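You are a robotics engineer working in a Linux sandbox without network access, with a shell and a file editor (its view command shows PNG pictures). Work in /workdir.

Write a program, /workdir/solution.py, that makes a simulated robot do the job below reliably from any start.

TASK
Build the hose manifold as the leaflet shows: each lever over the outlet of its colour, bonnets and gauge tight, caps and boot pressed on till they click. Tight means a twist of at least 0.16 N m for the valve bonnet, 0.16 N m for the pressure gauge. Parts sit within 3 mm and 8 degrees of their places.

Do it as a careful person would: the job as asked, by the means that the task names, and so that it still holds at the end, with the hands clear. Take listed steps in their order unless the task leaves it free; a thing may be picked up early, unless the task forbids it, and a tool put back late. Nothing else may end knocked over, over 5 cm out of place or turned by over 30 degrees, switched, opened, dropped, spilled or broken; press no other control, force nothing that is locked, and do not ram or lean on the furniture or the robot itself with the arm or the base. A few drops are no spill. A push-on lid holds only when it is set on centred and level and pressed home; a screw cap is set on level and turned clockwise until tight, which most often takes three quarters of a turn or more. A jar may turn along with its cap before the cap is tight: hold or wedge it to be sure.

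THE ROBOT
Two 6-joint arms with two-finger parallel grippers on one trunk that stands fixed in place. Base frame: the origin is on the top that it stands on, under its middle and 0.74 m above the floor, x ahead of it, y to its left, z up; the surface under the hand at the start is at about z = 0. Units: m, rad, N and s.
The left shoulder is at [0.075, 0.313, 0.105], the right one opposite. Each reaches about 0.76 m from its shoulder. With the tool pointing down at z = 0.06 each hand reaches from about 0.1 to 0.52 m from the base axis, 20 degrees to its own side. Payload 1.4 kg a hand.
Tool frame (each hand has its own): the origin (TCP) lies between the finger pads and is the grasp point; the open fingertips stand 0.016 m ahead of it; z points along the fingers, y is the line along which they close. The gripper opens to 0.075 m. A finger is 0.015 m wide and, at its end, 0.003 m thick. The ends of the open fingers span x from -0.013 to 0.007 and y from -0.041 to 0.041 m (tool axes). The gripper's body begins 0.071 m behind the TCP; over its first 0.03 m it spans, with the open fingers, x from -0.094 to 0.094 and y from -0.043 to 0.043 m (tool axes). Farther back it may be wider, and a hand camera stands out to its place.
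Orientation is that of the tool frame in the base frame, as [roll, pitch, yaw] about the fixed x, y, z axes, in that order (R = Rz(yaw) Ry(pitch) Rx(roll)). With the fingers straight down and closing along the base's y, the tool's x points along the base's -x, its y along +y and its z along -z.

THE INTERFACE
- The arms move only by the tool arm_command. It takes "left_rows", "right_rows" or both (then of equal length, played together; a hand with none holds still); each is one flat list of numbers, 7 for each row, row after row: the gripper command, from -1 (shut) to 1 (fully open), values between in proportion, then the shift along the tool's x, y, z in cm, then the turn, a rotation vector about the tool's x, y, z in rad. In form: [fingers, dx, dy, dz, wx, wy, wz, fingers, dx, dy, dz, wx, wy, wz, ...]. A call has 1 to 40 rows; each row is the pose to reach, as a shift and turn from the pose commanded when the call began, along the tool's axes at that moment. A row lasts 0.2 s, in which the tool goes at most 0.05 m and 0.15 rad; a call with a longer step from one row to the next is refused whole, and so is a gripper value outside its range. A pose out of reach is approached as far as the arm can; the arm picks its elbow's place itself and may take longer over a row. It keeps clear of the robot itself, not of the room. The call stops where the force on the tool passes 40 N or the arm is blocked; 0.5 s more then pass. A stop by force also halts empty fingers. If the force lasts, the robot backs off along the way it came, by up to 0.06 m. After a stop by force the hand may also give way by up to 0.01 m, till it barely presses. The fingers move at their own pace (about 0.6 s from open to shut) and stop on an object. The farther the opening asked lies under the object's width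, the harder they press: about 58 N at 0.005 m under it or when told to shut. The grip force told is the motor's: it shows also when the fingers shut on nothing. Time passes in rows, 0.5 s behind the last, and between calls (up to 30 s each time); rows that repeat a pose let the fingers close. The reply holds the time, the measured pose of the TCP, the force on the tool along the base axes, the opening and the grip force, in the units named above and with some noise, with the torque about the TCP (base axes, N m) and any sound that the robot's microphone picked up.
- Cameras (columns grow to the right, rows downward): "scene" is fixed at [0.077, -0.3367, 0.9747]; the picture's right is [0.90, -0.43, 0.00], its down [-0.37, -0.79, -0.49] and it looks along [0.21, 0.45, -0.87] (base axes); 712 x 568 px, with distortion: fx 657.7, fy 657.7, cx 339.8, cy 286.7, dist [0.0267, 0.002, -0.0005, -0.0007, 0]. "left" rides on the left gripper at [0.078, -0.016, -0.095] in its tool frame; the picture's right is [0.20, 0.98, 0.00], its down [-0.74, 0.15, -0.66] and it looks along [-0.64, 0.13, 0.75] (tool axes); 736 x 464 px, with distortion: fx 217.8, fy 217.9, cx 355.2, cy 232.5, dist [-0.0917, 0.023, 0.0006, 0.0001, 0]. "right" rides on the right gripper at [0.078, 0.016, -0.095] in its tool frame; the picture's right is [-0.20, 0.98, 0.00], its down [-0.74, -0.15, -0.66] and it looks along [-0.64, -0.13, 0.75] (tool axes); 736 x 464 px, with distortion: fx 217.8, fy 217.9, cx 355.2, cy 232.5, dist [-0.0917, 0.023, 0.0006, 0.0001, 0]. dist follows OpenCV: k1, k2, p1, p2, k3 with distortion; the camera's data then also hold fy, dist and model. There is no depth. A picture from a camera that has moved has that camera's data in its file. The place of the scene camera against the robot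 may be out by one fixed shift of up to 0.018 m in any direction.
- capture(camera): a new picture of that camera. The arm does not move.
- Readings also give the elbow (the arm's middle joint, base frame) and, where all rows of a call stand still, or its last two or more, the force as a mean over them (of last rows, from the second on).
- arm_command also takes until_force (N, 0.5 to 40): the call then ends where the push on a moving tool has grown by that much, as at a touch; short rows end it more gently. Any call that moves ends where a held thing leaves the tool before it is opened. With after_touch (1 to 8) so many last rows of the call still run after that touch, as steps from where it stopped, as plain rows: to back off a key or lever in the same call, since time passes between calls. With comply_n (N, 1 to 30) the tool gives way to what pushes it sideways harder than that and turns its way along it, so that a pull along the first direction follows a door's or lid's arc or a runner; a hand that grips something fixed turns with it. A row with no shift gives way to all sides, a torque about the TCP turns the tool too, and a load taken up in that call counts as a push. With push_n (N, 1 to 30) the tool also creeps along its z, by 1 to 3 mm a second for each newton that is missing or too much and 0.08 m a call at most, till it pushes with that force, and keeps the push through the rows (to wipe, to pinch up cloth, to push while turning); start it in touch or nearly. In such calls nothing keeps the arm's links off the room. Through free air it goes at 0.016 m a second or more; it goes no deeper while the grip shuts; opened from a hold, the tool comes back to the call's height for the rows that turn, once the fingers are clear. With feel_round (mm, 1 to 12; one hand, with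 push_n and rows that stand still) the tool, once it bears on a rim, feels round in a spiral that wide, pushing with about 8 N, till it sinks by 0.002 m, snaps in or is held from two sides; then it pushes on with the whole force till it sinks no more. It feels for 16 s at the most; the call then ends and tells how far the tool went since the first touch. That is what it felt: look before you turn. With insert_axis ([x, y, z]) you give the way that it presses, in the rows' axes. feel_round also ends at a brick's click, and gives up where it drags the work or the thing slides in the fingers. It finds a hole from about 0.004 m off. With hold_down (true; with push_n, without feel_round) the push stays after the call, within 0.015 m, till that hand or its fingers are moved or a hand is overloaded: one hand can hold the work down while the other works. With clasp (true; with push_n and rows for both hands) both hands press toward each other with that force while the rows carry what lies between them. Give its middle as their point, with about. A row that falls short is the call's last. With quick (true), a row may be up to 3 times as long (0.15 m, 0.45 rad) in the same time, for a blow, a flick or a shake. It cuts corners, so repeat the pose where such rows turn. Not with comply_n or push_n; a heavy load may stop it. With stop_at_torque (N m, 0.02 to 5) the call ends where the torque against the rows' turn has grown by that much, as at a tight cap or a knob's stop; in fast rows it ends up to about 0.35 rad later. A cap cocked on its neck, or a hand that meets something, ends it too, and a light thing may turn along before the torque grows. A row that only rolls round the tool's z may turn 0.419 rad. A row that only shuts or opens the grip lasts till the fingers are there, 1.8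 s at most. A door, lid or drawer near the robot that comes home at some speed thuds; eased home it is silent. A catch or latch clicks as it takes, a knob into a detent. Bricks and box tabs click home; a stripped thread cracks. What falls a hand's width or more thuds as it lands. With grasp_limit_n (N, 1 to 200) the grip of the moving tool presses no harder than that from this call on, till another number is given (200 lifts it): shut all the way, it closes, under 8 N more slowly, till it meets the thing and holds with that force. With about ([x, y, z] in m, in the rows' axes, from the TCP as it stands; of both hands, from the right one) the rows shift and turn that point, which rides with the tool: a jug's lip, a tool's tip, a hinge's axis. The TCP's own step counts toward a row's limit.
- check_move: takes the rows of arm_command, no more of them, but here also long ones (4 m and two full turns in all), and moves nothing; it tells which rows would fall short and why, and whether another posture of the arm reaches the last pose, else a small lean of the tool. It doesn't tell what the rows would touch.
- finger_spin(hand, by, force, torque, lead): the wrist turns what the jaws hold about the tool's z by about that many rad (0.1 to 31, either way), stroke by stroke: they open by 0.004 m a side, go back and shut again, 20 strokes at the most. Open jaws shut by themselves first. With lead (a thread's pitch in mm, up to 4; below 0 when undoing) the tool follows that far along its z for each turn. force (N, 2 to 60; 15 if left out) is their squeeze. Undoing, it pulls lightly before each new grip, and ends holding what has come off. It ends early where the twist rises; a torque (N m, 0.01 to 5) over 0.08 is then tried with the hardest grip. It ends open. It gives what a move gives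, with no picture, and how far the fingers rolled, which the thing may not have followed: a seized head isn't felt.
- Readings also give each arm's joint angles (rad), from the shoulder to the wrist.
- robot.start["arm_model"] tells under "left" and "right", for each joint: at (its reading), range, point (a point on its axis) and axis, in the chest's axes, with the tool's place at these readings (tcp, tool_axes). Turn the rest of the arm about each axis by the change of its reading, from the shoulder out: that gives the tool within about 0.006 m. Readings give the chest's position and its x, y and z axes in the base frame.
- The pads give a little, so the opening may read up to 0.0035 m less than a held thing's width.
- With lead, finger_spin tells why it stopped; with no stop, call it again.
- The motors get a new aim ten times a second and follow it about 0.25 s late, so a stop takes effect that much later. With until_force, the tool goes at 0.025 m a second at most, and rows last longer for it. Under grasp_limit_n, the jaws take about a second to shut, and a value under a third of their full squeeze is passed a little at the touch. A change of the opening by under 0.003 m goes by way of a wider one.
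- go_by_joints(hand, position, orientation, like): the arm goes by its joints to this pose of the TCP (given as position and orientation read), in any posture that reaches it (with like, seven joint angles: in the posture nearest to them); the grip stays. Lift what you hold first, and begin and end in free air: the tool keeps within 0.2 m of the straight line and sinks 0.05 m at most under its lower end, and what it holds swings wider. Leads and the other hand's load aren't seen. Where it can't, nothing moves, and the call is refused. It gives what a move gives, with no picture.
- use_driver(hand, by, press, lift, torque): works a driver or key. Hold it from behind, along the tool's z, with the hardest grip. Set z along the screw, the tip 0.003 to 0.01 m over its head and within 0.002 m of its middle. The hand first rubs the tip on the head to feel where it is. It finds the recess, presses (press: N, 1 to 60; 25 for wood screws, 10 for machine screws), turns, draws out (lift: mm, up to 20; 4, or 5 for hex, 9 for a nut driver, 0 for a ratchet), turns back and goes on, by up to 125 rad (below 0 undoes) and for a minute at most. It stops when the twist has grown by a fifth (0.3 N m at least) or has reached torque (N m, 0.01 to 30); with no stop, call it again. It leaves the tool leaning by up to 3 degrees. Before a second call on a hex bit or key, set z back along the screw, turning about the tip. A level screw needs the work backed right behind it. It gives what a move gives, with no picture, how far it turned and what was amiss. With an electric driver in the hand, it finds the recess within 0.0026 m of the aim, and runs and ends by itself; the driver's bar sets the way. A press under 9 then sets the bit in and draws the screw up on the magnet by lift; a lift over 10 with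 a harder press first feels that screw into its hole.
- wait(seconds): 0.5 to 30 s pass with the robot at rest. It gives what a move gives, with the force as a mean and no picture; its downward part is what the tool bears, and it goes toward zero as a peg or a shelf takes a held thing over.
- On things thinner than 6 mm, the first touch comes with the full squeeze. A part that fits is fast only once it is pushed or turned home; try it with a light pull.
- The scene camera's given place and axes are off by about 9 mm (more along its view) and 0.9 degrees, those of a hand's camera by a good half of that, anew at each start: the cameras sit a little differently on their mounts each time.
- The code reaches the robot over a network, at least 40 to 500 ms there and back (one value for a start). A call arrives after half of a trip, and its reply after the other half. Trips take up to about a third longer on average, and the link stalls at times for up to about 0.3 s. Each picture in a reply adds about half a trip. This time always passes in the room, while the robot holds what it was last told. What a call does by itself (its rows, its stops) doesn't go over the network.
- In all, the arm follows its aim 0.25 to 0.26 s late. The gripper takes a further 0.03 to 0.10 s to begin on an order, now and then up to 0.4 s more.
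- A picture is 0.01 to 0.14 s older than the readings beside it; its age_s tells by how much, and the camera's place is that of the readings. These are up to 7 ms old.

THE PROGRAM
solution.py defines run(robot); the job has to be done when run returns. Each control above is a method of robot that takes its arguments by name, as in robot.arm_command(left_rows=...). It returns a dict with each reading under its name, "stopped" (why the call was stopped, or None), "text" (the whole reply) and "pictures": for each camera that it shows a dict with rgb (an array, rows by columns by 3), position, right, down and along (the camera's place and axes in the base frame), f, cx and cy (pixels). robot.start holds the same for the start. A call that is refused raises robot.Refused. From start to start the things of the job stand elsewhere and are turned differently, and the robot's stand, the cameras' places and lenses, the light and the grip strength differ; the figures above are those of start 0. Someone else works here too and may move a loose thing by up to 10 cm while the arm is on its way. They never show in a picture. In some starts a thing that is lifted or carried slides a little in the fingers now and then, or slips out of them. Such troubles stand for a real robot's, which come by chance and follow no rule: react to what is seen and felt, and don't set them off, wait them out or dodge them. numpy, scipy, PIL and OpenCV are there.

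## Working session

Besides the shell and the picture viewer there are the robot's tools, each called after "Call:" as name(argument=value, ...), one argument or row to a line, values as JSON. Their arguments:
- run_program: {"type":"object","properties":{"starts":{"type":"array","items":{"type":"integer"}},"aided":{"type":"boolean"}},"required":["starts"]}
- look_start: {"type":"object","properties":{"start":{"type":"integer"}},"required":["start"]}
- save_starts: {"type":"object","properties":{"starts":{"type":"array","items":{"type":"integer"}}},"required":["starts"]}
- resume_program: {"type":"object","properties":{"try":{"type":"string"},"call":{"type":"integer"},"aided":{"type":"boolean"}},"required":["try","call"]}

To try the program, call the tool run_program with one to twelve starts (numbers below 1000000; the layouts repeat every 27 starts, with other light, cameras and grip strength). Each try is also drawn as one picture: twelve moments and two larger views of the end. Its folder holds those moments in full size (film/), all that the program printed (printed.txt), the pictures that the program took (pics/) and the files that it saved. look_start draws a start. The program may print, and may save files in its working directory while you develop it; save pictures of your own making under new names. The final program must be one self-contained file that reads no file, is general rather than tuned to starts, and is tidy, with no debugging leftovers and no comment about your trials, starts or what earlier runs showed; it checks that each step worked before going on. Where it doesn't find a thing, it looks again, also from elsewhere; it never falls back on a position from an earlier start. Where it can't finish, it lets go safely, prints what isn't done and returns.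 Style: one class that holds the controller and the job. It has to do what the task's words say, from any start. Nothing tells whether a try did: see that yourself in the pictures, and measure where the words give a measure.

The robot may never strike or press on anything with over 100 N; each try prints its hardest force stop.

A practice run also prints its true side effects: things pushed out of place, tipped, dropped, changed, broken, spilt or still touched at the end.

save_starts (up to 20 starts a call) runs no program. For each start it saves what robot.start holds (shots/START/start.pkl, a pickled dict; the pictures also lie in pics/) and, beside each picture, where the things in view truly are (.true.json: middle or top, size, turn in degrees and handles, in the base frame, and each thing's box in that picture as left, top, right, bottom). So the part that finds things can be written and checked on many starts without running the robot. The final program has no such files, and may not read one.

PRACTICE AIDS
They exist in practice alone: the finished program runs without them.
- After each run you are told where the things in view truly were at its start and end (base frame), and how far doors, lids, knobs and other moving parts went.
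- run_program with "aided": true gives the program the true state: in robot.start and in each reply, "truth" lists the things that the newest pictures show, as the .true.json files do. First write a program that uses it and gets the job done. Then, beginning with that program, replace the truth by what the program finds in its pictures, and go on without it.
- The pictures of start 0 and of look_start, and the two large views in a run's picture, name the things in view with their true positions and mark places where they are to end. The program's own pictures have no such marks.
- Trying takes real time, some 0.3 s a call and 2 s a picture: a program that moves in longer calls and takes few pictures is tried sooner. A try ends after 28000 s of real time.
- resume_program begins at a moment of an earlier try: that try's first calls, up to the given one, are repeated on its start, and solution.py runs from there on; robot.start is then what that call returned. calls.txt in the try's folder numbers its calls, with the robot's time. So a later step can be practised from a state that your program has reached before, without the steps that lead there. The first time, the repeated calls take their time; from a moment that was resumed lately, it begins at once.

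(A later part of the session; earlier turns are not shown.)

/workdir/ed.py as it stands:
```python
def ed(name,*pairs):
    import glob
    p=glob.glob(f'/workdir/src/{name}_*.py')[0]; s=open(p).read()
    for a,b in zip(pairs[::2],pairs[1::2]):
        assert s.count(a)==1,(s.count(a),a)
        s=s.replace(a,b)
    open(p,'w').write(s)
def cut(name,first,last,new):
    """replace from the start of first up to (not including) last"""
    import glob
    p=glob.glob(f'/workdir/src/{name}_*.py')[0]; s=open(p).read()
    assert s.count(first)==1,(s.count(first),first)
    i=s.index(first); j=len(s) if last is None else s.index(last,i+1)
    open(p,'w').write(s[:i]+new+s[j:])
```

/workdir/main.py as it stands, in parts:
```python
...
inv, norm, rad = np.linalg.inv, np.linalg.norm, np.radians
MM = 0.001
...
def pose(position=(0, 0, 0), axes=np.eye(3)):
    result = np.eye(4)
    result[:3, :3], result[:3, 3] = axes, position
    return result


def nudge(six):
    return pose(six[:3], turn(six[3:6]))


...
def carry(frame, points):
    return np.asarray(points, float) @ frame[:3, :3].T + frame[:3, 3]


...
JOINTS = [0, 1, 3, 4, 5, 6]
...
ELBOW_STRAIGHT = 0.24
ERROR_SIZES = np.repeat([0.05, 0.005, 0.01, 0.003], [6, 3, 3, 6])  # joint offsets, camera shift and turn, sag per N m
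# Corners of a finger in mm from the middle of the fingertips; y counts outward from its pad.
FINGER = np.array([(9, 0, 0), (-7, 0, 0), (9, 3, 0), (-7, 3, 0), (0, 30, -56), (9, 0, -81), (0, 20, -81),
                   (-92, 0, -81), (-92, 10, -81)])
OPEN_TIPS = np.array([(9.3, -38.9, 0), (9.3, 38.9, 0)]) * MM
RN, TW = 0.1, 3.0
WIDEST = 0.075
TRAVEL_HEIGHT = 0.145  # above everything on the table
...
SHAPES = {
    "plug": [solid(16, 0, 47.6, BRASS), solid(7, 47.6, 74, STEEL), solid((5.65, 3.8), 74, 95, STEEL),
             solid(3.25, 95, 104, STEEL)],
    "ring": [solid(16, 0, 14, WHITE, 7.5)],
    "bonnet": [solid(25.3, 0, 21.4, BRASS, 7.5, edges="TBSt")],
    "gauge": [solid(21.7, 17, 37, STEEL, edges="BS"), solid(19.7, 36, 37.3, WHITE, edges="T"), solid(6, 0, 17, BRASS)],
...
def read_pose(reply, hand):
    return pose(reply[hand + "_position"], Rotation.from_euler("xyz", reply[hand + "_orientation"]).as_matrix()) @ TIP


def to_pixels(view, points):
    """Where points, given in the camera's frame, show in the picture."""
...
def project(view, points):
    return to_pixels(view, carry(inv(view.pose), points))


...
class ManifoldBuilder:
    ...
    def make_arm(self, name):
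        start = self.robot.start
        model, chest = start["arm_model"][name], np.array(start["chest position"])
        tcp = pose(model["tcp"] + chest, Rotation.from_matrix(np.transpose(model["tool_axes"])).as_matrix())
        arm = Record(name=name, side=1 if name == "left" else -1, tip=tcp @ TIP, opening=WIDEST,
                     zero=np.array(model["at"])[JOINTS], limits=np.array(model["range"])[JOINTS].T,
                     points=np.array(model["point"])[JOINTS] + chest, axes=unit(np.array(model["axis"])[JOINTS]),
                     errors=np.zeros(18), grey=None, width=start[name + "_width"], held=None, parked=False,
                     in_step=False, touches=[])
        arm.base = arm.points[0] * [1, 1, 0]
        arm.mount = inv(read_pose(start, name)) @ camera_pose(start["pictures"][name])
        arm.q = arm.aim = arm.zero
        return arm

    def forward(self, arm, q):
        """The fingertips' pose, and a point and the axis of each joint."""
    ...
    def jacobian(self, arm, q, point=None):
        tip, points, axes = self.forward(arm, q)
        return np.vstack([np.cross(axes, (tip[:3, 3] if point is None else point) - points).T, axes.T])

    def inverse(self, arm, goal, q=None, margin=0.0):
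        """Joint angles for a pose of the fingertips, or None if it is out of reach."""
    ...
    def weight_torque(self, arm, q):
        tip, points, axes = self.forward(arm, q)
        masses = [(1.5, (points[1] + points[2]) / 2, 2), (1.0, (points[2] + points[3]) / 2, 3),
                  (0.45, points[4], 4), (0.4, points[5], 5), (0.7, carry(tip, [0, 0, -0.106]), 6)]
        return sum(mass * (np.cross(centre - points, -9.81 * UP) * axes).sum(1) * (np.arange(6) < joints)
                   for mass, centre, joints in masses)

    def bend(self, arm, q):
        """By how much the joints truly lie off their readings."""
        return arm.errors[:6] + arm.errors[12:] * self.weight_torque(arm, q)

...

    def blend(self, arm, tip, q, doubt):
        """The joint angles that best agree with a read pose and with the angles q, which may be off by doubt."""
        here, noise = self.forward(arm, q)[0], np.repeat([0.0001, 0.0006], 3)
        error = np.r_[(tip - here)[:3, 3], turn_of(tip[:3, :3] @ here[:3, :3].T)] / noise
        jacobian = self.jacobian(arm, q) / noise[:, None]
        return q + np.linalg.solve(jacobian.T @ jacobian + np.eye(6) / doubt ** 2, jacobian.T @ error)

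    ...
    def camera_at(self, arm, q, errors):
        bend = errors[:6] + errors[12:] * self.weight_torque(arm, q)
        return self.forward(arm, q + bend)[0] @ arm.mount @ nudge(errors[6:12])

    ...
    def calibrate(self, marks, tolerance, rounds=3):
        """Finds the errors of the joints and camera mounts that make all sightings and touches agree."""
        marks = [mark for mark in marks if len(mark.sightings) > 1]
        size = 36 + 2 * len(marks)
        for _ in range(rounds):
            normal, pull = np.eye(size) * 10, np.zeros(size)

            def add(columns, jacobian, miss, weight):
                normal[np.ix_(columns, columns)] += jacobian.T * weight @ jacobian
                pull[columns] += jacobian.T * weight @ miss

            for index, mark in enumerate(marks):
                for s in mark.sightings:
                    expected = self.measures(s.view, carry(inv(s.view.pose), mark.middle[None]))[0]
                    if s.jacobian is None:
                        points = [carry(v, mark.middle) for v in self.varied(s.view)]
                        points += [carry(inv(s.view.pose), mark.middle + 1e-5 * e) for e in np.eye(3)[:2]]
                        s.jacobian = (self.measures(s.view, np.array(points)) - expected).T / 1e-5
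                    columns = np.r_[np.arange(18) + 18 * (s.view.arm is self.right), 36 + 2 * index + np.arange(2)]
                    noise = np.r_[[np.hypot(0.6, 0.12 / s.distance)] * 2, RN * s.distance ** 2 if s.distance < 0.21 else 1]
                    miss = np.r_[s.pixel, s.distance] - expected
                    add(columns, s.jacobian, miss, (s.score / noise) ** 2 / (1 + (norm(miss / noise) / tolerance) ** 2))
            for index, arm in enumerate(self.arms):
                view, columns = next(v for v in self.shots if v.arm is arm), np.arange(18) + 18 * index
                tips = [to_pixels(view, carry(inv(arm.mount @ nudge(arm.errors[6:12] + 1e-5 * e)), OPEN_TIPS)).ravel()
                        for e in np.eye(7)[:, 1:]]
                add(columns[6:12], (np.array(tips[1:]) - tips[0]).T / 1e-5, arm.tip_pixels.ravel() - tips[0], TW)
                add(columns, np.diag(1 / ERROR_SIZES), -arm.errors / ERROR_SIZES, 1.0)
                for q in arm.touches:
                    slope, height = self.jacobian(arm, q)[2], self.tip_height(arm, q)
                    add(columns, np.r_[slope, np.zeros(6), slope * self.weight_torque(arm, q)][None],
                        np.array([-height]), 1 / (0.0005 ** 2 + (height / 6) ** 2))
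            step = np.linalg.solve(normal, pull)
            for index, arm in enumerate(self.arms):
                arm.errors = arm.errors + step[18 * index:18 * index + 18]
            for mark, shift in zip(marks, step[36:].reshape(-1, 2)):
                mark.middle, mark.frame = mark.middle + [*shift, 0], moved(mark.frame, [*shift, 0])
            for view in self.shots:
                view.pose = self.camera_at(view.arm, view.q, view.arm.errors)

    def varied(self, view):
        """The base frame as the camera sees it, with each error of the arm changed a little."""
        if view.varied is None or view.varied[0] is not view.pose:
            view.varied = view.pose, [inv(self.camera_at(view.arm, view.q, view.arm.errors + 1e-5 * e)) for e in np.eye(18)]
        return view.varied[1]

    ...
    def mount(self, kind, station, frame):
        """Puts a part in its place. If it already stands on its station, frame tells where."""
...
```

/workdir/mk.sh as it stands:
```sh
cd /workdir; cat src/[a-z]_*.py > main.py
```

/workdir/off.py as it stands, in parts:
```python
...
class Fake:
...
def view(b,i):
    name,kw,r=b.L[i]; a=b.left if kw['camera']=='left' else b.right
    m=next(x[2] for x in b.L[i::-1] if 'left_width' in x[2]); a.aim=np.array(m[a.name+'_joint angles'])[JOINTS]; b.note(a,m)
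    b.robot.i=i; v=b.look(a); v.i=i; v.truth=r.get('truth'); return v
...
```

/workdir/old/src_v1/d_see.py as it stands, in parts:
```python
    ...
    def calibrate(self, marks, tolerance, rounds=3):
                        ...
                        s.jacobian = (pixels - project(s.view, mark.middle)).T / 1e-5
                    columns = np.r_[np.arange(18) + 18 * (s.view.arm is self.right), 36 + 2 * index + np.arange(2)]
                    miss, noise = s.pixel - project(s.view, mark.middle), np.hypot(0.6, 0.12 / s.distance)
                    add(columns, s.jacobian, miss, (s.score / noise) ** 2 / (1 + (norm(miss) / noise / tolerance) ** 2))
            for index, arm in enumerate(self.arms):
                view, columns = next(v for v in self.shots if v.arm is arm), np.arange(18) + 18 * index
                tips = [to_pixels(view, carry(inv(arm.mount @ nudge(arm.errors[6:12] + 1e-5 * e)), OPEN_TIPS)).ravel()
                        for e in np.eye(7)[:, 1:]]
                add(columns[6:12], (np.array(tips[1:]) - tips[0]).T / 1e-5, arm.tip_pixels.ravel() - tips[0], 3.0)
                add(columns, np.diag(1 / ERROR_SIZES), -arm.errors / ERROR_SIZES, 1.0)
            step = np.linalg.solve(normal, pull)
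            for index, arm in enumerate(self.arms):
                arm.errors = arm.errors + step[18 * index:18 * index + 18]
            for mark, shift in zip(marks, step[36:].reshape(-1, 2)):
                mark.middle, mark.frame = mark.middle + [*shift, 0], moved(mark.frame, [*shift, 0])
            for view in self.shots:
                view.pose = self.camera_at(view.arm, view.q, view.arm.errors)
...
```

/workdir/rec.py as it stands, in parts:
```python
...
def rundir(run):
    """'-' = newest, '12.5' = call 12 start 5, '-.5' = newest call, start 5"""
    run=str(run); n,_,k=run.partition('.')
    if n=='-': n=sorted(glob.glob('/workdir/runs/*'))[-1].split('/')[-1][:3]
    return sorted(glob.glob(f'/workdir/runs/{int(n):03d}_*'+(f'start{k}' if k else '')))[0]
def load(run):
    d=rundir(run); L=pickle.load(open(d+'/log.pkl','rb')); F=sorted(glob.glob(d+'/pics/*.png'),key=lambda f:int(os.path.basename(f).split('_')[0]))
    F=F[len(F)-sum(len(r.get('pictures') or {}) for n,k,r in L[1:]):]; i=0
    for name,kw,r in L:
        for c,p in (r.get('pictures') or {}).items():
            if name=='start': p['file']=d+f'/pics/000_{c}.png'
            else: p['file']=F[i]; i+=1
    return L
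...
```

```bash
cd /workdir; cp -r src old/src_031; python - <<'E'
from ed import *
ed('a','''ERROR_SIZES = np.repeat([0.05, 0.005, 0.01, 0.003], [6, 3, 3, 6])  # joint offsets, camera shift and turn, sag per N m
''','''# How far an arm may be off: joint offsets, camera shift and turn, sag per N m, and its base's height and lean.
ERROR_SIZES = np.repeat([0.05, 0.005, 0.01, 0.003, 0.0015, 0.006, 0.015], [6, 3, 3, 6, 1, 1, 1])
ERRORS = len(ERROR_SIZES)
''','''OPEN_TIPS = np.array([(9.3, -38.9, 0), (9.3, 38.9, 0)]) * MM
RN, TW = 0.1, 3.0
''','''OPEN_TIPS = np.array([(9.3, -39.5, 0), (9.3, 39.5, 0)]) * MM
''')
ed('c','errors=np.zeros(18)','errors=np.zeros(ERRORS)')
cut('c','    def bend(self','    def blend(','''    def bend(self, arm, q, errors):
        """By how much the joints truly lie off their readings."""
        return errors[:6] + errors[12:18] * self.weight_torque(arm, q)

    def footing(self, arm, errors):
        return pose(arm.base) @ nudge(np.r_[0, 0, errors[18:], 0]) @ pose(-arm.base)

    def tip(self, arm, q=None, errors=None):
        """Where the fingertips truly are."""
        q, errors = arm.q if q is None else q, arm.errors if errors is None else errors
        return self.footing(arm, errors) @ self.forward(arm, q + self.bend(arm, q, errors))[0]

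    def tip_height(self, arm, q=None, errors=None):
        """The height of the fingertips' lowest corner."""
        return carry(self.tip(arm, q, errors), FINGER[:2] * MM)[:, 2].min()

    def joints_for(self, arm, goal, q=None, margin=0.03):
        """The joint readings at which the fingertips truly are at goal, or None."""
        q = self.inverse(arm, inv(self.footing(arm, arm.errors)) @ goal, q)
        if q is None:
            return None
        q = q - self.bend(arm, q - arm.errors[:6], arm.errors)
        inside = (q > arm.limits[0] + margin).all() and (q < arm.limits[1] - margin).all()
        return q if inside and q[2] > ELBOW_STRAIGHT + 4 * margin else None

''')
ed('d','''        bend = errors[:6] + errors[12:] * self.weight_torque(arm, q)
        return self.forward(arm, q + bend)[0] @ arm.mount @ nudge(errors[6:12])''','''        return self.tip(arm, q, errors) @ arm.mount @ nudge(errors[6:12])''',
'size = 36 + 2 * len(marks)','size, changes = 2 * (ERRORS + len(marks)), 1e-5 * np.eye(ERRORS)',
'''                    columns = np.r_[np.arange(18) + 18 * (s.view.arm is self.right), 36 + 2 * index + np.arange(2)]
''','''                    columns = np.r_[np.arange(ERRORS) + ERRORS * (s.view.arm is self.right),
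                                    2 * (ERRORS + index) + np.arange(2)]
''','RN * s.distance','0.1 * s.distance',
'''np.arange(18) + 18 * index
''','''np.arange(ERRORS) + ERRORS * index
''','tips[0], TW)','tips[0], 3.0)',
'''                for q in arm.touches:
                    slope, height = self.jacobian(arm, q)[2], self.tip_height(arm, q)
                    add(columns, np.r_[slope, np.zeros(6), slope * self.weight_torque(arm, q)][None],
                        np.array([-height]), 1 / (0.0005 ** 2 + (height / 6) ** 2))
''','''                for touch in arm.touches:
                    height = self.tip_height(arm, touch.q)
                    if touch.slope is None:
                        touch.slope = np.array([[self.tip_height(arm, touch.q, arm.errors + e) - height for e in changes]]) / 1e-5
                    add(columns, touch.slope, np.array([-height]), 1 / (0.0005 ** 2 + (height / 6) ** 2))
''','step[18 * index:18 * index + 18]','step[ERRORS * index:ERRORS * (index + 1)]','step[36:]','step[2 * ERRORS:]',
'for e in np.eye(18)]','for e in np.eye(ERRORS)]')
E
sh mk.sh; cat > t7.py <<'E'
"""offline surveys -> v/sv_K.pkl"""
from off import *
NM={'gland ring':'ring','valve bonnet':'bonnet','spacer collar':'collar','stem cap':'cap','valve plug':'plug'}
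RUN={k:'12.%d'%k for k in (0,1,2,3,4,5,6,7,10,11,15,19)}; RUN.update({k:'33.%d'%k for k in (8,9,12,13,14,16,17,18,20,21,22,23)}); RUN.update({k:'34.%d'%k for k in (24,25,26)}); RUN.update({k:'31.%d'%k for k in (0,1,2,3,5,6)})
def views(k):
    L=pickle.load(open(rundir(RUN[k])+'/log.pkl','rb')); C=[i for i,x in enumerate(L) if x[0]=='capture'][:22 if RUN[k][:2]=='12' else 23]
    d=rundir(RUN[k]); F=sorted(glob.glob(d+'/pics/*.png'),key=lambda f:int(os.path.basename(f).split('_')[0])); F=[f for f in F if not os.path.basename(f).startswith('000_')]
    for i,f in zip(C,F): list(L[i][2]['pictures'].values())[0]['file']=f
    b=ManifoldBuilder(Fake(L)); b.L=L; b.say=b.show=lambda *a:0
    return b,[view(b,i) for i in C]
def survey(k,say=False):
    b,V=views(k)
    if say: b.say=print
    b.park=lambda a:0; b.tour=lambda a:[v for v in V if v.arm is a]; b.survey(); return b,V
def save(b,k):
    for v in b.shots: v.image=v.colours=v.open=None
    pickle.dump({n:v for n,v in b.__dict__.items() if n not in('robot','L','say','show','park','tour','reply')},open(f'/workdir/v/sv_{k}.pkl','wb'))
def loaded(k):
    b=ManifoldBuilder.__new__(ManifoldBuilder); b.__dict__.update(pickle.load(open(f'/workdir/v/sv_{k}.pkl','rb'))); b.say=b.show=lambda *a:0; return b
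if __name__=='__main__':
  for k in map(int,sys.argv[1:]):
    t=time.time(); b,V=survey(k); T=b.things
    tr={(NM[x['name']],*x['centre'][:2]) for v in V for x in v.truth or [] if x['name'] in NM}
    E=[norm(min((t.middle[:2]-x[1:] for t in T if t.kind==x[0]),key=norm,default=1)) for x in tr]
    print(k,'%.0fs'%(time.time()-t),'err',(np.sort(E)*1000).round(1)[[len(E)//2,-2,-1]],' | '.join(k[:3]+' '+' '.join('%.1f%s'%(t.support,'L%.0f'%np.degrees(np.arccos(t.frame[2,2])) if t.frame[2,2]<.9 else '') for t in T if t.kind==k) for k in SHAPES if k not in('seat','port')),flush=True)
    save(b,k)
E
ls runs/033_start8/pics | head -8; export OMP_NUM_THREADS=1 OPENBLAS_NUM_THREADS=1; (python t7.py 0 1 2 3 4 5 6 7 8 9 10 11 12 13 > v/o1.txt 2>&1 &  python t7.py 14 15 16 17 18 19 20 21 22 23 24 25 26 > v/o2.txt 2>&1; wait); cat v/o1.txt v/o2.txt
```

```text
000_left.json
000_left.png
000_right.json
000_right.png
000_scene.json
000_scene.png
009_right.json
009_right.png
0 40s err [ 9.6 11.1 11.8] plu 4.4 4.1 2.6 | rin 2.9 2.6 1.4 | bon 7.9 5.4 5.1 | gau 4.1 | boo 6.0 | col 7.9 4.8 3.2 | gre 1.7 | yel 3.5 | blu 6.3 | cap 6.9 5.4 3.6 0.5 | sta 6.8
1 45s err [4.2 4.9 7.3] plu 4.5 3.4 2.2 | rin 3.1 2.3 1.9 | bon 7.7 3.7 3.6 | gau 1.6 | boo 9.4 | col 8.3 7.3 3.7 | gre 5.3 | yel 3.1 | blu 2.6 | cap 8.5 5.9 4.6 0.6 | sta 6.0
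2 33s err [8.3 8.7 8.9] plu 4.1 1.4 0.6 | rin 2.5 2.1 1.0 | bon 6.2 4.1 2.3 | gau 0.9 | boo 3.1 | col 7.1 4.7 3.9 | gre 5.7 | yel 3.5 | blu 3.7 | cap 9.8 3.9 3.7 | sta 5.5
3 38s err [ 8.7 12.5 13. ] plu 4.6 3.3 2.0 0.5L90 | rin 2.5 2.4 2.0 | bon 6.0 5.7 3.8 | gau 2.5 | boo 2.5 | col 5.8 4.1 3.9 | gre 2.3 | yel 4.6 | blu 5.5 | cap 12.3 5.4 4.1 0.6 | sta 7.2
4 35s err [ 27.7  41.5 317.3] plu 3.4 1.0 | rin 3.2 2.6 2.2 | bon 5.3 2.6 0.7 | gau 2.5 | boo 2.4 | col 4.3 4.1 3.1 | gre 2.6 | yel 2.7 | blu 2.1 | cap 7.4 6.3 4.8 | sta 3.8
5 53s err [ 16.9  19.4 265. ] plu 4.7 2.2 1.9 | rin 2.0 1.6 1.6 | bon 5.2 4.0 3.6 | gau  | boo 4.2 | col 5.9 2.2 | gre 2.0 | yel 4.0 | blu 4.0 | cap 9.2 7.2 6.4 | sta 7.1
6 34s err [ 9.6 10.3 10.5] plu 2.6 2.6 2.3 | rin 3.1 2.4 1.3 | bon 4.5 4.1 3.4 | gau 1.0 | boo 6.8 | col 8.1 6.6 3.9 | gre 0.9 | yel 4.2 | blu 6.1 | cap 11.7 7.0 3.2 0.6 | sta 6.0
7 34s err [ 4.8 11.1 11.9] plu 2.1 2.1 1.7 | rin 2.6 1.0 0.7 | bon 3.0 2.6 2.1 | gau 1.3L47 | boo 2.5 | col 3.4 2.7 2.6 | gre 3.4 | yel 2.9 | blu 3.4 | cap 8.0 5.6 3.5 | sta 1.7
8 44s err [19.  25.4 29. ] plu 3.5 3.3 3.0 | rin 2.5 2.0 1.9 | bon 7.7 5.3 2.9 | gau 3.5 | boo 9.2 | col 9.0 5.3 4.4 | gre 1.7 | yel 4.5 | blu 7.0 | cap 9.0 7.0 4.9 | sta 6.8
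9 48s err [ 4.   9.5 10. ] plu 4.3 4.3 2.8 | rin 3.6 2.7 2.4 | bon 5.5 4.6 2.8 | gau 1.3 | boo 2.8 | col 5.2 4.3 2.9 | gre 4.7 0.5 | yel 5.1 | blu 6.3 | cap 6.4 6.2 3.7 0.7 0.5 | sta 6.6
10 33s err [10.1 15.2 15.2] plu 3.6 1.9 1.5 | rin 2.6 2.1 1.6 | bon 4.5 4.2 3.1 | gau 2.3 | boo 2.6 | col 2.7 2.7 2.4 | gre 2.7 | yel 2.0 | blu  | cap 5.8 5.4 3.5 | sta 4.3
11 41s err [16.6 24.  24.1] plu 3.9 1.7 1.3 | rin 2.3 2.1 1.5 | bon 3.8 2.7 1.8 | gau 2.4 | boo 3.2 | col 4.6 4.1 2.0 | gre 3.1 | yel 3.2 | blu 1.6 0.6 | cap 5.3 4.5 3.2 0.5 | sta 4.0
12 45s err [25.7 35.4 38.2] plu 4.0 3.1 2.1 | rin 3.2 1.7 1.7 | bon 4.5 4.5 2.8 | gau 3.8 | boo 1.6 | col 8.2 7.9 4.1 | gre 0.7 | yel 7.4 | blu 6.0 | cap 10.7 6.0 4.7 | sta 6.6
13 38s err [ 6.7  9.8 13.1] plu 3.1 2.8 0.8 | rin 3.6 2.8 1.5 | bon 4.6 4.3 1.7 | gau 2.5 | boo 0.8 | col 5.5 5.5 3.1 | gre 2.2 | yel 5.1 | blu 6.8 | cap 9.2 8.0 5.1 | sta 6.6
14 36s err [21.8 34.8 37.5] plu 4.5 2.7 1.1 | rin 1.7 1.5 1.2 | bon 5.9 2.8 2.8 | gau 6.2 | boo 3.7 | col 5.5 4.5 3.4 | gre 6.3 | yel 3.5 | blu 6.5 | cap 9.1 8.2 4.7 | sta 7.3
15 35s err [13.6 19.5 20.4] plu 3.1 2.6 1.9 | rin 2.1 1.8 1.1 | bon 5.0 4.6 2.4 | gau 5.4 | boo 4.1 | col 4.8 4.6 3.0 | gre 3.2 | yel 0.6 | blu 3.0 | cap 8.1 4.6 2.3 0.5 | sta 3.3
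16 42s err [4.6 5.7 5.7] plu 4.6 3.9 3.3 0.5L90 | rin 2.5 2.1 2.0 | bon 6.8 5.3 1.5 | gau 6.4 | boo 4.9 | col 5.9 3.9 2.1 | gre 6.8 | yel 4.8 | blu 2.2 | cap 6.8 5.6 4.5 | sta 7.1
17 44s err [25.8 31.1 32.2] plu 4.4 3.9 3.6 | rin 3.1 2.5 2.3 | bon 5.4 5.2 4.5 | gau 3.0 | boo 2.7 | col 5.5 4.6 4.5 | gre 2.4 | yel 2.9 | blu 7.7 | cap 9.9 8.3 7.0 0.8 0.6 | sta 6.1
18 41s err [5.1 8.  8.5] plu 4.6 3.1 1.4 | rin 4.0 2.8 2.2 | bon 5.3 5.2 4.8 | gau 2.4 | boo 6.9 | col 3.4 2.9 2.4 | gre 2.3 | yel 2.4 | blu 4.5 | cap 7.8 5.1 1.7 0.5 | sta 7.5
19 37s err [ 7.9 12.2 12.5] plu 3.9 3.4 1.8 | rin 3.9 2.1 1.5 | bon 4.4 3.4 2.4 | gau 2.9 | boo 2.5 | col 4.2 4.2 2.1 | gre 1.9 | yel 1.1 | blu 2.1 | cap 8.0 5.3 2.7 0.6 | sta 3.9
20 43s err [14.4 16.6 18.2] plu 5.2 1.9 1.9 | rin 2.5 2.0 0.8 | bon 4.7 4.3 1.9 | gau 4.3 | boo 5.6 | col 8.1 6.9 0.9 | gre 7.0 | yel 6.0 | blu 6.0 0.5 | cap 7.0 4.4 4.2 | sta 4.1
21 44s err [5.6 7.5 8.2] plu 4.6 3.8 2.0 | rin 3.4 3.1 3.0 | bon 5.2 5.1 4.6 | gau 2.1 | boo 5.4 | col 4.6 4.2 2.6 | gre 5.5 | yel 0.8 | blu 0.6 | cap 5.4 3.5 2.5 | sta 3.5
22 36s err [18.3 21.1 25.2] plu 3.9 3.9 2.4 | rin 2.0 1.2 0.6 | bon 2.8 2.7 1.8 | gau 3.4 | boo 6.4 | col 6.7 5.0 2.8 | gre 3.2 | yel 4.7 | blu 5.8 0.5 | cap 4.3 3.7 3.6 0.5 | sta 6.6
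23 44s err [21.7 27.9 31.8] plu 2.8 2.7 2.2 | rin 2.8 2.6 2.0 | bon 7.0 5.9 3.6 | gau 0.6 | boo 3.2 | col 6.7 4.0 3.7 | gre 3.8 | yel 2.3 | blu 6.1 | cap 11.1 7.0 4.5 0.7 | sta 4.1
24 41s err [10.3 12.7 65. ] plu 3.3 2.2 0.5L90 | rin 3.5 3.2 1.3 | bon 6.5 5.3 2.7 | gau 2.8 | boo 4.4 | col 7.8 6.0 5.5 | gre 5.5 | yel 3.5 | blu 2.6 | cap 10.9 4.5 4.1 | sta 7.3
25 45s err [4.6 5.2 6.4] plu 4.5 4.4 2.5 | rin 3.3 2.1 1.9 | bon 6.0 5.2 4.4 | gau 3.3 | boo 6.4 | col 5.9 3.6 2.0 | gre 2.6 | yel 4.3 | blu 5.5 | cap 11.1 6.9 4.6 0.7 | sta 6.7
26 45s err [ 7.2 21.4 22.6] plu 6.4 3.4 3.1 0.6L90 | rin 3.3 2.6 2.3 | bon 5.9 5.3 4.2 | gau 3.4 | boo 5.7 | col 8.7 5.6 4.7 | gre 2.9 | yel 5.3 | blu 4.7 | cap 9.8 6.3 4.4 0.5 | sta 6.6
```

```bash
cd /workdir; export OMP_NUM_THREADS=1 OPENBLAS_NUM_THREADS=1; cat > t8.py <<'E'
from t7 import *
import main
for k in map(int,sys.argv[1:]):
    b=loaded(k); L=pickle.load(open(rundir(RUN[k])+'/log.pkl','rb'))
    tr={(NM[x['name']],*x['centre'][:2]) for n,kw,r in L[:52] for x in r.get('truth') or [] if x['name'] in NM}
    for rep in range(3):
        E=np.array([min((t.middle[:2]-x[1:] for t in b.things if t.kind==x[0]),key=norm) for x in tr]); E=E[norm(E,axis=1)<0.06]
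        print(k,'mean',(E.mean(0)*1000).round(1),'sd',(E.std(0)*1000).round(1),'resid %.2f'%np.median([norm(project(s.view,t.middle)-s.pixel) for t in b.marks if len(t.sightings)>1 for s in t.sightings]),*[(a.errors*1000).round().astype(int).tolist() for a in b.arms])
        if rep==1: main.ERROR_SIZES[18:]=1e-5
        for t in b.marks:
            for s in t.sightings: s.jacobian=None
        b.calibrate(b.marks,1.5,4)
    main.ERROR_SIZES[18:]=0.0015,0.006,0.015
E
python t8.py 12 17 4 14
```

```text
12 mean [-17.3  10.4] sd [13.3  6.2] resid 0.64 [-60, 0, -1, 65, -53, 14, -1, -2, -3, -4, 3, -1, 0, 1, 0, 6, 2, 0, -1, 1, -4] [41, 6, -11, -36, -4, -68, -6, 0, -1, -6, 4, 1, 0, 0, 0, 4, 2, 0, -1, -2, -12]
12 mean [-17.3  10.4] sd [13.3  6.2] resid 0.58 [-60, 0, -1, 65, -53, 15, -1, -2, -3, -4, 3, -1, 0, 1, 0, 7, 2, 0, -1, 1, -4] [41, 7, -12, -36, -4, -68, -6, 0, -1, -6, 4, 1, 0, 0, 0, 3, 2, 0, -1, -2, -12]
12 mean [-17.2   9.2] sd [12.3  5.5] resid 0.70 [-56, -2, -1, 63, -52, 15, -1, -2, -3, -4, 3, -1, 0, 1, 1, 6, 2, 0, 0, 0, 0] [41, -6, -9, -32, -2, -66, -6, 0, -1, -6, 4, 1, 0, 0, 0, 4, 3, 0, 0, 0, 0]
17 mean [ 13.6 -13.4] sd [12.9  6. ] resid 0.74 [38, 15, -17, -50, -7, 36, 0, -5, -3, -9, -1, -11, 0, 0, 0, 1, 3, 0, 0, 2, -11] [-41, 26, -20, 59, -2, 21, -5, -1, -3, -15, 6, 8, 0, -1, 1, 6, 3, 0, -1, -10, -14]
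17 mean [ 13.6 -13.4] sd [12.9  6. ] resid 0.72 [38, 15, -17, -50, -7, 36, 0, -5, -3, -9, -1, -11, 0, 0, 0, 1, 3, 0, 0, 2, -12] [-41, 28, -20, 60, -3, 20, -5, -1, -3, -15, 6, 8, 0, -1, 0, 6, 3, 0, -1, -9, -14]
17 mean [ 12.7 -14.4] sd [13.3  6.5] resid 0.68 [40, 2, -22, -44, -6, 36, 0, -5, -2, -8, -1, -11, 0, 1, 0, 0, 2, 0, 0, 0, 0] [-42, 19, -17, 62, -1, 24, -5, -1, -3, -15, 6, 5, 0, -1, 0, 5, 3, 0, 0, 0, 0]
4 mean [-19.5  14.6] sd [10.1  5. ] resid 0.49 [-44, 15, -20, 66, 19, 20, 0, -3, -9, -5, 0, 1, 0, -1, 4, 4, -1, 0, 1, -1, -4] [31, 3, -7, -21, 3, -22, 2, -3, 1, -11, 12, 4, 0, 0, 0, -1, 1, 0, 1, -3, -7]
4 mean [-19.6  14.6] sd [10.2  4.9] resid 0.49 [-44, 14, -20, 66, 19, 20, 0, -3, -9, -5, 0, 1, 0, -1, 4, 4, -1, 0, 1, -1, -4] [31, 4, -8, -20, 3, -22, 2, -3, 1, -11, 12, 4, 0, -1, 0, -1, 1, 0, 1, -3, -7]
4 mean [-19.6  14.3] sd [9.7 4.8] resid 0.52 [-43, 12, -26, 71, 19, 19, 0, -4, -9, -5, 0, 0, 0, -1, 4, 3, -1, 0, 0, 0, 0] [32, 3, -11, -16, 4, -22, 2, -3, 1, -12, 12, 3, 0, -1, -1, -1, 1, 0, 0, 0, 0]
14 mean [ 13.7 -13.5] sd [13.7  6.7] resid 0.79 [41, 21, -25, -36, -12, 10, 1, 0, 5, -9, -7, -14, 0, -1, -1, 1, 4, 0, 0, 5, -4] [-44, 2, -4, 49, 0, 12, -4, -1, 4, -17, 1, 7, 0, 1, 1, 5, 3, 0, -1, -5, -7]
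14 mean [ 13.8 -13.8] sd [13.9  6.7] resid 0.77 [41, 20, -25, -37, -13, 10, 0, 1, 5, -8, -7, -13, 0, 0, -1, 1, 3, 0, 0, 5, -4] [-45, 2, -2, 49, 0, 11, -4, -1, 3, -17, 1, 7, 0, 1, 1, 5, 3, 0, -1, -4, -7]
14 mean [ 12.6 -14.4] sd [13.6  7.1] resid 0.79 [43, 13, -21, -35, -11, 12, 0, 1, 5, -7, -7, -13, 0, 0, -2, 1, 4, 0, 0, 0, 0] [-44, -8, 9, 47, 2, 13, -4, -1, 3, -17, 2, 6, 0, 1, 0, 4, 4, 0, 0, 0, 0]
```

```bash
cd /workdir; export OMP_NUM_THREADS=1 OPENBLAS_NUM_THREADS=1; cat > t8.py <<'E'
from t7 import *
import main
from scipy.optimize import least_squares
for k in map(int,sys.argv[1:]):
    b=loaded(k); L=pickle.load(open(rundir(RUN[k])+'/log.pkl','rb'))
    tr={(NM[x['name']],*x['centre'][:2]) for n,kw,r in L[:52] for x in r.get('truth') or [] if x['name'] in NM}
    M=[(t,np.r_[x[1:],t.middle[2]]) for x in tr for t in [min((t for t in b.things if t.kind==x[0]),key=lambda t:norm(t.middle[:2]-x[1:]))] if norm(t.middle[:2]-x[1:])<0.05]
    for a in b.arms:
        S=[(s,p,t) for t,p in M for s in t.sightings if s.view.arm is a]; V={id(s.view):s.view for s,p,t in S}
        r0=np.median([norm(project(s.view,t.middle)-s.pixel) for s,p,t in S])
        for extra in (1e-6,0.01):
            def f(e):
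                P={i:inv(pose([*e[21:23],0])@b.tip(a,v.q,e[:21])@pose(e[23:26])@a.mount@nudge(e[6:12])) for i,v in V.items()}
                tips=to_pixels(S[0][0].view,carry(inv(a.mount@nudge(e[6:12])),OPEN_TIPS))-a.tip_pixels
                return np.r_[np.ravel([to_pixels(s.view,carry(P[id(s.view)],p))-s.pixel for s,p,t in S]),e[:21]/ERROR_SIZES,e[21:23]/1e-6,e[23:]/extra,tips.ravel()*1.7]
            r=least_squares(f,np.r_[a.errors,0,0,0,0,0],loss='soft_l1',x_scale=0.01)
            print(k,a.name[0],a.axes[0,2].round(),'free %.2f'%r0,'truth %.2f'%np.median(norm(r.fun[:2*len(S)].reshape(-1,2),axis=1)),(r.x*1000).round().astype(int).tolist())
E
python t8.py 12 17 4 14
```

```text
12 l -1.0 free 0.56 truth 4.27 [-2, 212, 157, -133, -43, 28, 0, -1, -3, 7, 1, 4, 0, -4, -9, 46, 24, 0, 41, 3, -148, 0, 0, 0, 0, 0]
12 l -1.0 free 0.56 truth 4.10 [-1, 186, 62, 9, -35, 31, 0, 1, -3, 21, -3, 3, 0, -1, -17, 64, 16, 0, 48, 2, -151, 0, 0, -5, 2, 46]
12 r 1.0 free 0.52 truth 1.47 [14, -25, 0, -27, -8, -60, -4, -1, 0, -9, -3, -5, 0, 2, 0, 2, 1, 0, 0, 0, 0, 0, 0, 0, 0, 0]
12 r 1.0 free 0.52 truth 1.26 [10, -44, 14, -34, -13, -71, -3, 1, -2, 1, -14, -4, 0, 3, 0, 2, 0, 0, -1, 1, -1, 0, 0, -4, 2, 2]
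17 l -1.0 free 0.55 truth 2.65 [-7, -67, 42, -83, 14, 21, 3, -7, -8, -25, -3, -37, 0, 3, 4, 1, -4, 0, 1, -1, 13, 0, 0, 0, 0, 0]
17 l -1.0 free 0.55 truth 2.67 [-1, -68, 15, -58, 20, 59, 5, -7, -5, -26, -35, -18, 0, 3, 5, 3, -3, 0, 1, -1, 11, 0, 0, 2, 5, 4]
17 r 1.0 free 0.79 truth 1.90 [-5, 59, -35, 57, 10, 19, -6, 0, -3, -5, 12, 13, 0, -2, -1, 1, 2, 0, 1, -8, -19, 0, 0, 0, 0, 0]
17 r 1.0 free 0.79 truth 2.03 [0, 46, 0, 25, 14, 42, -8, 3, -4, 19, 29, 7, 0, -1, -1, 1, 1, 0, 0, -4, -32, 0, 0, -5, -3, -4]
4 l -1.0 free 0.43 truth 3.37 [16, 115, -91, 100, 18, 45, -2, -4, -2, -2, -2, 12, 0, -5, 0, 18, 8, 0, 0, 1, -17, 0, 0, 0, 0, 0]
4 l -1.0 free 0.43 truth 3.06 [10, 71, 13, 19, 16, 23, -3, -3, -9, 2, 16, 5, 0, -2, 0, 2, 3, 0, -1, -2, -13, 0, 0, -7, -4, -15]
4 r 1.0 free 0.46 truth 0.57 [7, -14, 20, -37, 3, -14, 1, -3, 1, -16, 16, 4, 0, 1, 1, 0, 1, 0, 0, 0, -10, 0, 0, 0, 0, 0]
4 r 1.0 free 0.46 truth 0.37 [5, -37, 12, -23, -1, -24, 3, -2, 1, -3, 2, 1, 0, 3, 1, 0, 0, 0, 0, 0, -6, 0, 0, -4, 2, 4]
14 l -1.0 free 0.57 truth 3.38 [-30, -69, 50, -66, -27, -12, 0, 0, 4, -12, -5, -13, 0, 3, 1, -3, 0, 0, 2, 6, 12, 0, 0, 0, 0, 0]
14 l -1.0 free 0.57 truth 3.78 [-35, -75, 22, -34, -32, -19, -1, 0, 4, -12, 2, -11, 0, 4, 1, -2, 0, 0, 1, 5, 10, 0, 0, -1, -2, 8]
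14 r 1.0 free 0.77 truth 2.84 [-6, 31, -18, 38, 9, 10, -4, 0, 3, -12, 5, 7, 0, -1, 0, 0, 1, 0, 1, -7, -6, 0, 0, 0, 0, 0]
14 r 1.0 free 0.77 truth 2.23 [1, -4, 13, 24, 12, 25, -6, 2, 2, 6, 18, 7, 0, 3, -1, -1, 0, 0, 1, -2, -19, 0, 0, -6, -5, 2]
```

```bash
cd /workdir; export OMP_NUM_THREADS=1 OPENBLAS_NUM_THREADS=1; sed -i 's#e\[21:23\]/1e-6#e[21:23]/0.02#; s#for extra in (1e-6,0.01)#for extra in (1e-6,)#' t8.py; sed -i 's#^    M=\[.*#    T=np.array([x[1:] for x in tr]); best=min(((sum(min(0.02,min(norm(carry(upright((0,0,0),th),t.middle)[:2]-x[1:]) for t in b.things if t.kind==x[0])) for x in tr),th) for th in np.arange(-0.1,0.1,0.002))); G=upright((0,0,0),best[1]); print(k,"rot",best[1],best[0]/len(tr)); M=[(t,np.r_[x[1:],t.middle[2]]) for x in tr for t in [min((t for t in b.things if t.kind==x[0]),key=lambda t:norm(carry(G,t.middle)[:2]-x[1:]))] if norm(carry(G,t.middle)[:2]-x[1:])<0.02]#' t8.py; python t8.py 12 17 4 14 8 23
```

```text
12 rot -0.041999999999999954 0.005705001544161485
12 l -1.0 free 0.56 truth 0.69 [-16, 3, 4, 60, -51, 16, 0, -2, -4, -6, 1, -1, 0, 0, 0, 8, 1, 0, -1, 3, -4, 17, 2, 0, 0, 0]
12 r 1.0 free 0.52 truth 0.75 [-2, 3, -9, -36, -4, -67, -6, 0, -1, -8, 5, 1, 0, 0, 0, 4, 2, 0, -1, -3, -10, -9, 3, 0, 0, 0]
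17 rot 0.04200000000000012 0.0034008211147083015
17 l -1.0 free 0.55 truth 0.72 [1, 12, -18, -51, -4, 38, 1, -5, -2, -7, -4, -12, 0, 0, 0, 2, 2, 0, 0, 1, -13, -15, 2, 0, 0, 0]
17 r 1.0 free 0.79 truth 0.68 [5, 14, -13, 57, -3, 24, -4, -2, -2, -17, 3, 3, 0, -1, 1, 7, 2, 0, 0, -6, -7, 12, -2, 0, 0, 0]
4 rot -0.043999999999999956 0.004501177189302699
4 l -1.0 free 0.43 truth 0.56 [-5, 7, -4, 66, 18, 18, 0, -4, -8, -6, 1, 0, 0, 0, 2, 14, 1, 0, 0, 1, -2, 18, -2, 0, 0, 0]
4 r 1.0 free 0.46 truth 0.45 [-11, -10, 18, -31, 9, -20, 1, -3, 1, -15, 17, 4, 0, 1, 0, 0, 1, 0, 0, -1, -15, -7, 8, 0, 0, 0]
14 rot 0.04400000000000012 0.0029574041539535056
14 l -1.0 free 0.57 truth 0.85 [-2, 13, -31, -33, -14, 9, 0, 1, 5, -5, -3, -13, 0, 0, -1, 1, 9, 0, -1, 4, 3, -15, 2, 0, 0, 0]
14 r 1.0 free 0.77 truth 0.74 [4, 4, -9, 47, -3, 15, -3, -2, 3, -23, -1, 4, 0, 1, 2, 4, 1, 0, 0, -4, -1, 12, -2, 0, 0, 0]
8 rot -0.031999999999999945 0.004497895401291977
8 l -1.0 free 0.92 truth 1.08 [-6, 0, -4, 38, -17, 22, 2, 2, -5, -6, -7, -2, 0, 0, 3, 7, 0, 1, 0, -2, -3, 13, 1, 0, 0, 0]
8 r 1.0 free 0.62 truth 0.53 [-10, 10, -11, -12, -15, 27, -5, -6, 9, 1, 3, 5, 0, 0, 0, 1, 1, 0, 0, -5, -20, -5, 0, 0, 0, 0]
23 rot -0.03599999999999995 0.0037689160323273138
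23 l -1.0 free 0.83 truth 0.82 [-10, 16, 12, 44, -7, 9, 5, -2, 14, -14, 12, -3, 0, 0, 0, 8, 1, 0, 0, -6, -19, 16, -3, 0, 0, 0]
23 r 1.0 free 0.68 truth 0.75 [-7, 23, -21, 13, -24, 15, -3, 4, 3, -10, 7, 3, 0, -1, 0, 5, 1, 0, -1, -3, -8, -2, -2, 0, 0, 0]
```

```bash
cd /workdir; export OMP_NUM_THREADS=1 OPENBLAS_NUM_THREADS=1; python - <<'E'
from ed import *
cut('a','# How far an arm may be off','ERRORS = len','''# How far an arm may be off: joint offsets, camera shift and turn, sag per N m, and its base's shift and lean.
ERROR_SIZES = np.r_[10, 30, 30, 50, 50, 50, [5] * 3, [10] * 3, [3] * 6, 15, 3, 5, 6, 15] * 1e-3
''')
ed('c','np.r_[0, 0, errors[18:], 0]','np.r_[errors[18:], 0]')
E
sh mk.sh; cat > t5.py <<'E'
import main,re,collections
from off import *
def laststate(run,tag=None):
    d=rundir(run); f=max(glob.glob(d+'/state_*.pkl'),key=os.path.getmtime) if tag is None else d+f'/state_{tag}.pkl'
    b=ManifoldBuilder.__new__(ManifoldBuilder); b.__dict__.update(pickle.load(open(f,'rb'))); b.say=b.show=lambda *a:0
    b.L=pickle.load(open(d+'/log.pkl','rb'))
    for a in b.arms: a.touches=[]; a.all=[]; a.errors=np.r_[a.errors,np.zeros(ERRORS-len(a.errors))]
    for l in open(d+'/out.txt'):
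        m=re.match(r'(\d+)\s+TOUCH (\w+)',l)
        if m and int(m[1])<len(b.L):
            a=getattr(b,m[2]); r=b.L[int(m[1])][2]; a.all.append(Record(slope=None,q=b.blend(a,read_pose(r,a.name),np.array(r[a.name+'_joint angles'])[JOINTS],0.0008)))
    for t in b.marks:
        for s in t.sightings: s.jacobian=None; s.view.varied=None
    return b
if __name__=='__main__':
  R=collections.defaultdict(list)
  for k in map(int,sys.argv[1:]):
    b=laststate(f'31.{k}')
    for use in (0,1):
      for a in b.arms: a.touches=a.all if use else []
      b.calibrate(b.marks,5,2); b.calibrate(b.marks,1.5,2)
      for a in b.arms:
        print(k,a.name[0],(a.errors*1000).round().astype(int).tolist(),'touch',*np.round([1000*b.tip_height(a,q.q) for q in a.all],1)[:9])
    S=[(t,s) for t in b.marks if len(t.sightings)>1 for s in t.sightings]
    print('   resid %.2f'%np.median([norm(project(s.view,t.middle)-s.pixel) for t,s in S]))
    for t,s in S:
        if s.distance<0.21: R[t.kind.split()[-1],s.distance<0.155].append(s.distance/norm(t.middle-s.view.pose[:3,3])-1)
  for k in sorted(R): print(k,len(R[k]),(np.percentile(R[k],[16,50,84])*100).round(1),end='; ')
E
(python t5.py 0 1 2 > v/o1.txt 2>&1 & python t5.py 3 5 6 > v/o2.txt 2>&1; wait); cat v/o1.txt v/o2.txt
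```

```text
0 l [-2, 10, -9, -2, -41, 45, -3, -4, -7, -6, -1, -3, 0, 0, 2, 4, 1, 0, -2, 3, -1, 3, -16] touch 1.2 1.9 0.8
0 r [-3, 12, -13, 42, 5, -55, 4, -4, 3, -5, -5, 3, 0, 0, 1, 5, 1, 0, 2, -3, -1, -4, -17] touch
0 l [-3, 10, -9, -1, -41, 45, -3, -4, -7, -7, -1, -3, 0, 0, 2, 4, 2, 0, -2, 3, -1, 2, -16] touch 0.0 0.7 -0.0
0 r [-2, 13, -13, 42, 5, -54, 4, -4, 3, -5, -5, 3, 0, 0, 1, 5, 1, 0, 2, -3, -1, -4, -17] touch
   resid 0.76
1 l [5, 13, -7, -22, 28, 29, 1, 2, 1, -8, -6, -8, 0, 0, 2, 6, 8, 3, -3, 2, 2, -2, -19] touch 2.4 3.0 3.1 3.2 3.3 2.9 3.1 2.9 2.8
1 r [4, 15, 9, -17, -17, 37, -6, -1, 16, 1, 3, 0, 0, 0, 1, 10, 16, -2, 3, -2, 6, 1, -21] touch 4.0 3.4 4.3 4.4
1 l [6, 14, -6, -20, 28, 27, 1, 3, -1, -9, -5, -10, 0, 0, 1, 4, 8, 3, -3, 1, -1, -1, -20] touch -0.3 0.4 0.4 0.4 0.5 -0.0 0.1 0.1 -0.0
1 r [3, 10, 23, -20, -16, 36, -6, -1, 15, 0, 3, 1, 0, 1, 0, 11, 17, -2, 3, -1, 4, 3, -22] touch 0.6 0.4 1.2 1.3
   resid 0.65
2 l [1, 13, 1, -46, -19, 39, -3, -4, 4, 2, -1, -9, 0, 0, 1, 7, 4, 1, 0, 2, 3, 1, -21] touch 2.2 2.4 2.9 2.5 2.7 2.2 2.4 2.2 2.4
2 r [1, 14, -1, -33, 13, 27, -3, 1, -10, 5, 4, -9, 0, 0, 2, 11, 6, 0, 1, -2, 2, -2, -26] touch 3.6 3.7 3.6 2.7 2.9 3.3 3.1 3.7
2 l [2, 16, 0, -43, -18, 38, -3, -3, 2, 0, -1, -10, 0, 0, 0, 7, 4, 1, -1, 2, 1, 1, -22] touch -0.0 0.1 0.7 0.2 0.4 -0.1 0.1 0.1 0.0
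2 r [2, 9, 8, -36, 13, 25, -3, 2, -11, 2, 4, -7, 0, 1, 1, 12, 7, 0, 1, -2, 0, 0, -28] touch 0.2 0.2 0.3 -0.0 0.2 0.2 0.2 0.7
   resid 0.63
('bonnet', np.False_) 21 [-0.1  0.2  0.4]; ('bonnet', np.True_) 10 [-0.5 -0.1  0.2]; ('boot', np.False_) 1 [0. 0. 0.]; ('cap', np.False_) 7 [0.1 1.6 2.2]; ('cap', np.True_) 6 [0.9 1.5 1.9]; ('collar', np.False_) 8 [1.3 1.7 1.9]; ('collar', np.True_) 5 [1.7 2.2 2.6]; ('gauge', np.False_) 3 [0.3 0.3 0.4]; ('gauge', np.True_) 1 [0.1 0.1 0.1]; ('lever', np.False_) 11 [-0.1  1.   1.2]; ('lever', np.True_) 8 [-1.   0.6  1.6]; ('plug', np.False_) 19 [-2.8  1.3  1.7]; ('plug', np.True_) 2 [0.6 1.5 2.4]; ('port', np.False_) 1 [-1.4 -1.4 -1.4]; ('ring', np.False_) 12 [1.1 1.4 1.8]; ('ring', np.True_) 7 [0.8 1.6 2.2]; ('seat', np.False_) 4 [-0.6 -0.3  0.2]; ('stand', np.False_) 3 [-1.1 -1.  -0.9]; 3 l [-5, 26, -16, -38, -9, 4, 1, 2, -4, -1, 11, -6, 0, 0, 2, 3, 3, 0, -6, 3, 1, -3, -29] touch 0.5 0.8 1.2 1.4 1.2 1.3 1.1 0.4 0.3
3 r [-7, 10, -14, 21, -38, 53, -2, -2, 5, -9, -3, -5, 0, 0, 1, 5, 3, 0, 7, -3, -2, -6, -17] touch 3.1
3 l [-4, 25, -15, -37, -9, 3, 1, 2, -4, -2, 12, -6, 0, 0, 2, 3, 3, 0, -6, 3, 0, -2, -27] touch -0.1 0.1 0.2 0.1 0.2 0.2 0.0 -0.1 -0.2
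3 r [-6, 4, -8, 18, -38, 53, -2, -2, 5, -11, -3, -4, 0, 1, 1, 5, 4, 0, 6, -3, -2, -4, -15] touch 0.5
   resid 0.73
5 l [9, 19, -2, -59, 24, 10, 1, -1, 4, -7, 3, -7, 0, 0, 0, 7, 5, 1, -4, 1, 4, 0, -18] touch 3.4 3.1 2.9 2.9 5.8 5.9 5.9 6.0 3.3
5 r [8, 4, -11, -24, 20, -35, -1, 2, 11, -5, 1, -7, 0, 0, 3, 10, 9, -1, 4, -1, 4, -3, -10] touch 4.4 4.5
5 l [9, 16, -11, -58, 25, 11, 1, 0, 3, -7, 3, -7, 0, 0, 2, 6, 7, 1, -4, 0, 2, -1, -19] touch 0.4 0.1 0.1 0.1 0.2 0.5 0.1 0.3 0.0
5 r [10, 7, -14, -16, 21, -34, -1, 2, 11, -8, 1, -6, 0, 0, 2, 10, 9, -1, 4, 0, -1, 1, -14] touch 1.1 1.3
   resid 0.58
6 l [4, 24, 7, 25, -3, -2, 4, -6, 17, 1, -2, -10, 0, -1, 1, 7, 4, 3, 0, 1, 2, -3, -22] touch 3.8 3.7 2.0 5.9 5.5 2.9 2.9
6 r [4, 14, -11, 48, 18, 15, 1, 2, 6, -2, -7, -13, 0, 0, 2, 11, 10, -2, 0, -1, 1, 3, -21] touch
6 l [0, 16, -1, 24, -2, -2, 4, -5, 16, 1, -2, -11, 0, 0, 3, 6, 6, 3, 0, 0, 0, -4, -23] touch 0.6 0.5 -0.3 0.6 0.4 0.5 0.6
6 r [8, 12, -16, 52, 18, 15, 1, 2, 6, -2, -8, -13, 0, 0, 3, 11, 10, -2, 1, 0, -1, 2, -21] touch
   resid 0.70
('bonnet', np.False_) 11 [-0.5 -0.1  0.3]; ('bonnet', np.True_) 8 [-1.  -0.4  0.2]; ('boot', np.False_) 5 [0.1 0.3 0.4]; ('boot', np.True_) 3 [0.2 0.3 0.6]; ('cap', np.False_) 2 [0.4 0.8 1.3]; ('cap', np.True_) 1 [0.2 0.2 0.2]; ('collar', np.False_) 4 [1.3 1.5 1.9]; ('collar', np.True_) 4 [1.8 2.2 2.5]; ('gauge', np.False_) 14 [-2.5 -2.2 -0.3]; ('lever', np.False_) 1 [-1.6 -1.6 -1.6]; ('plug', np.False_) 10 [1.2 1.5 1.7]; ('plug', np.True_) 2 [1.4 1.6 1.8]; ('port', np.False_) 1 [-0.1 -0.1 -0.1]; ('ring', np.False_) 24 [0.7 1.4 1.8]; ('ring', np.True_) 6 [1.  1.6 2.6]; ('seat', np.False_) 6 [-0.1  0.4  0.7]; 
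```

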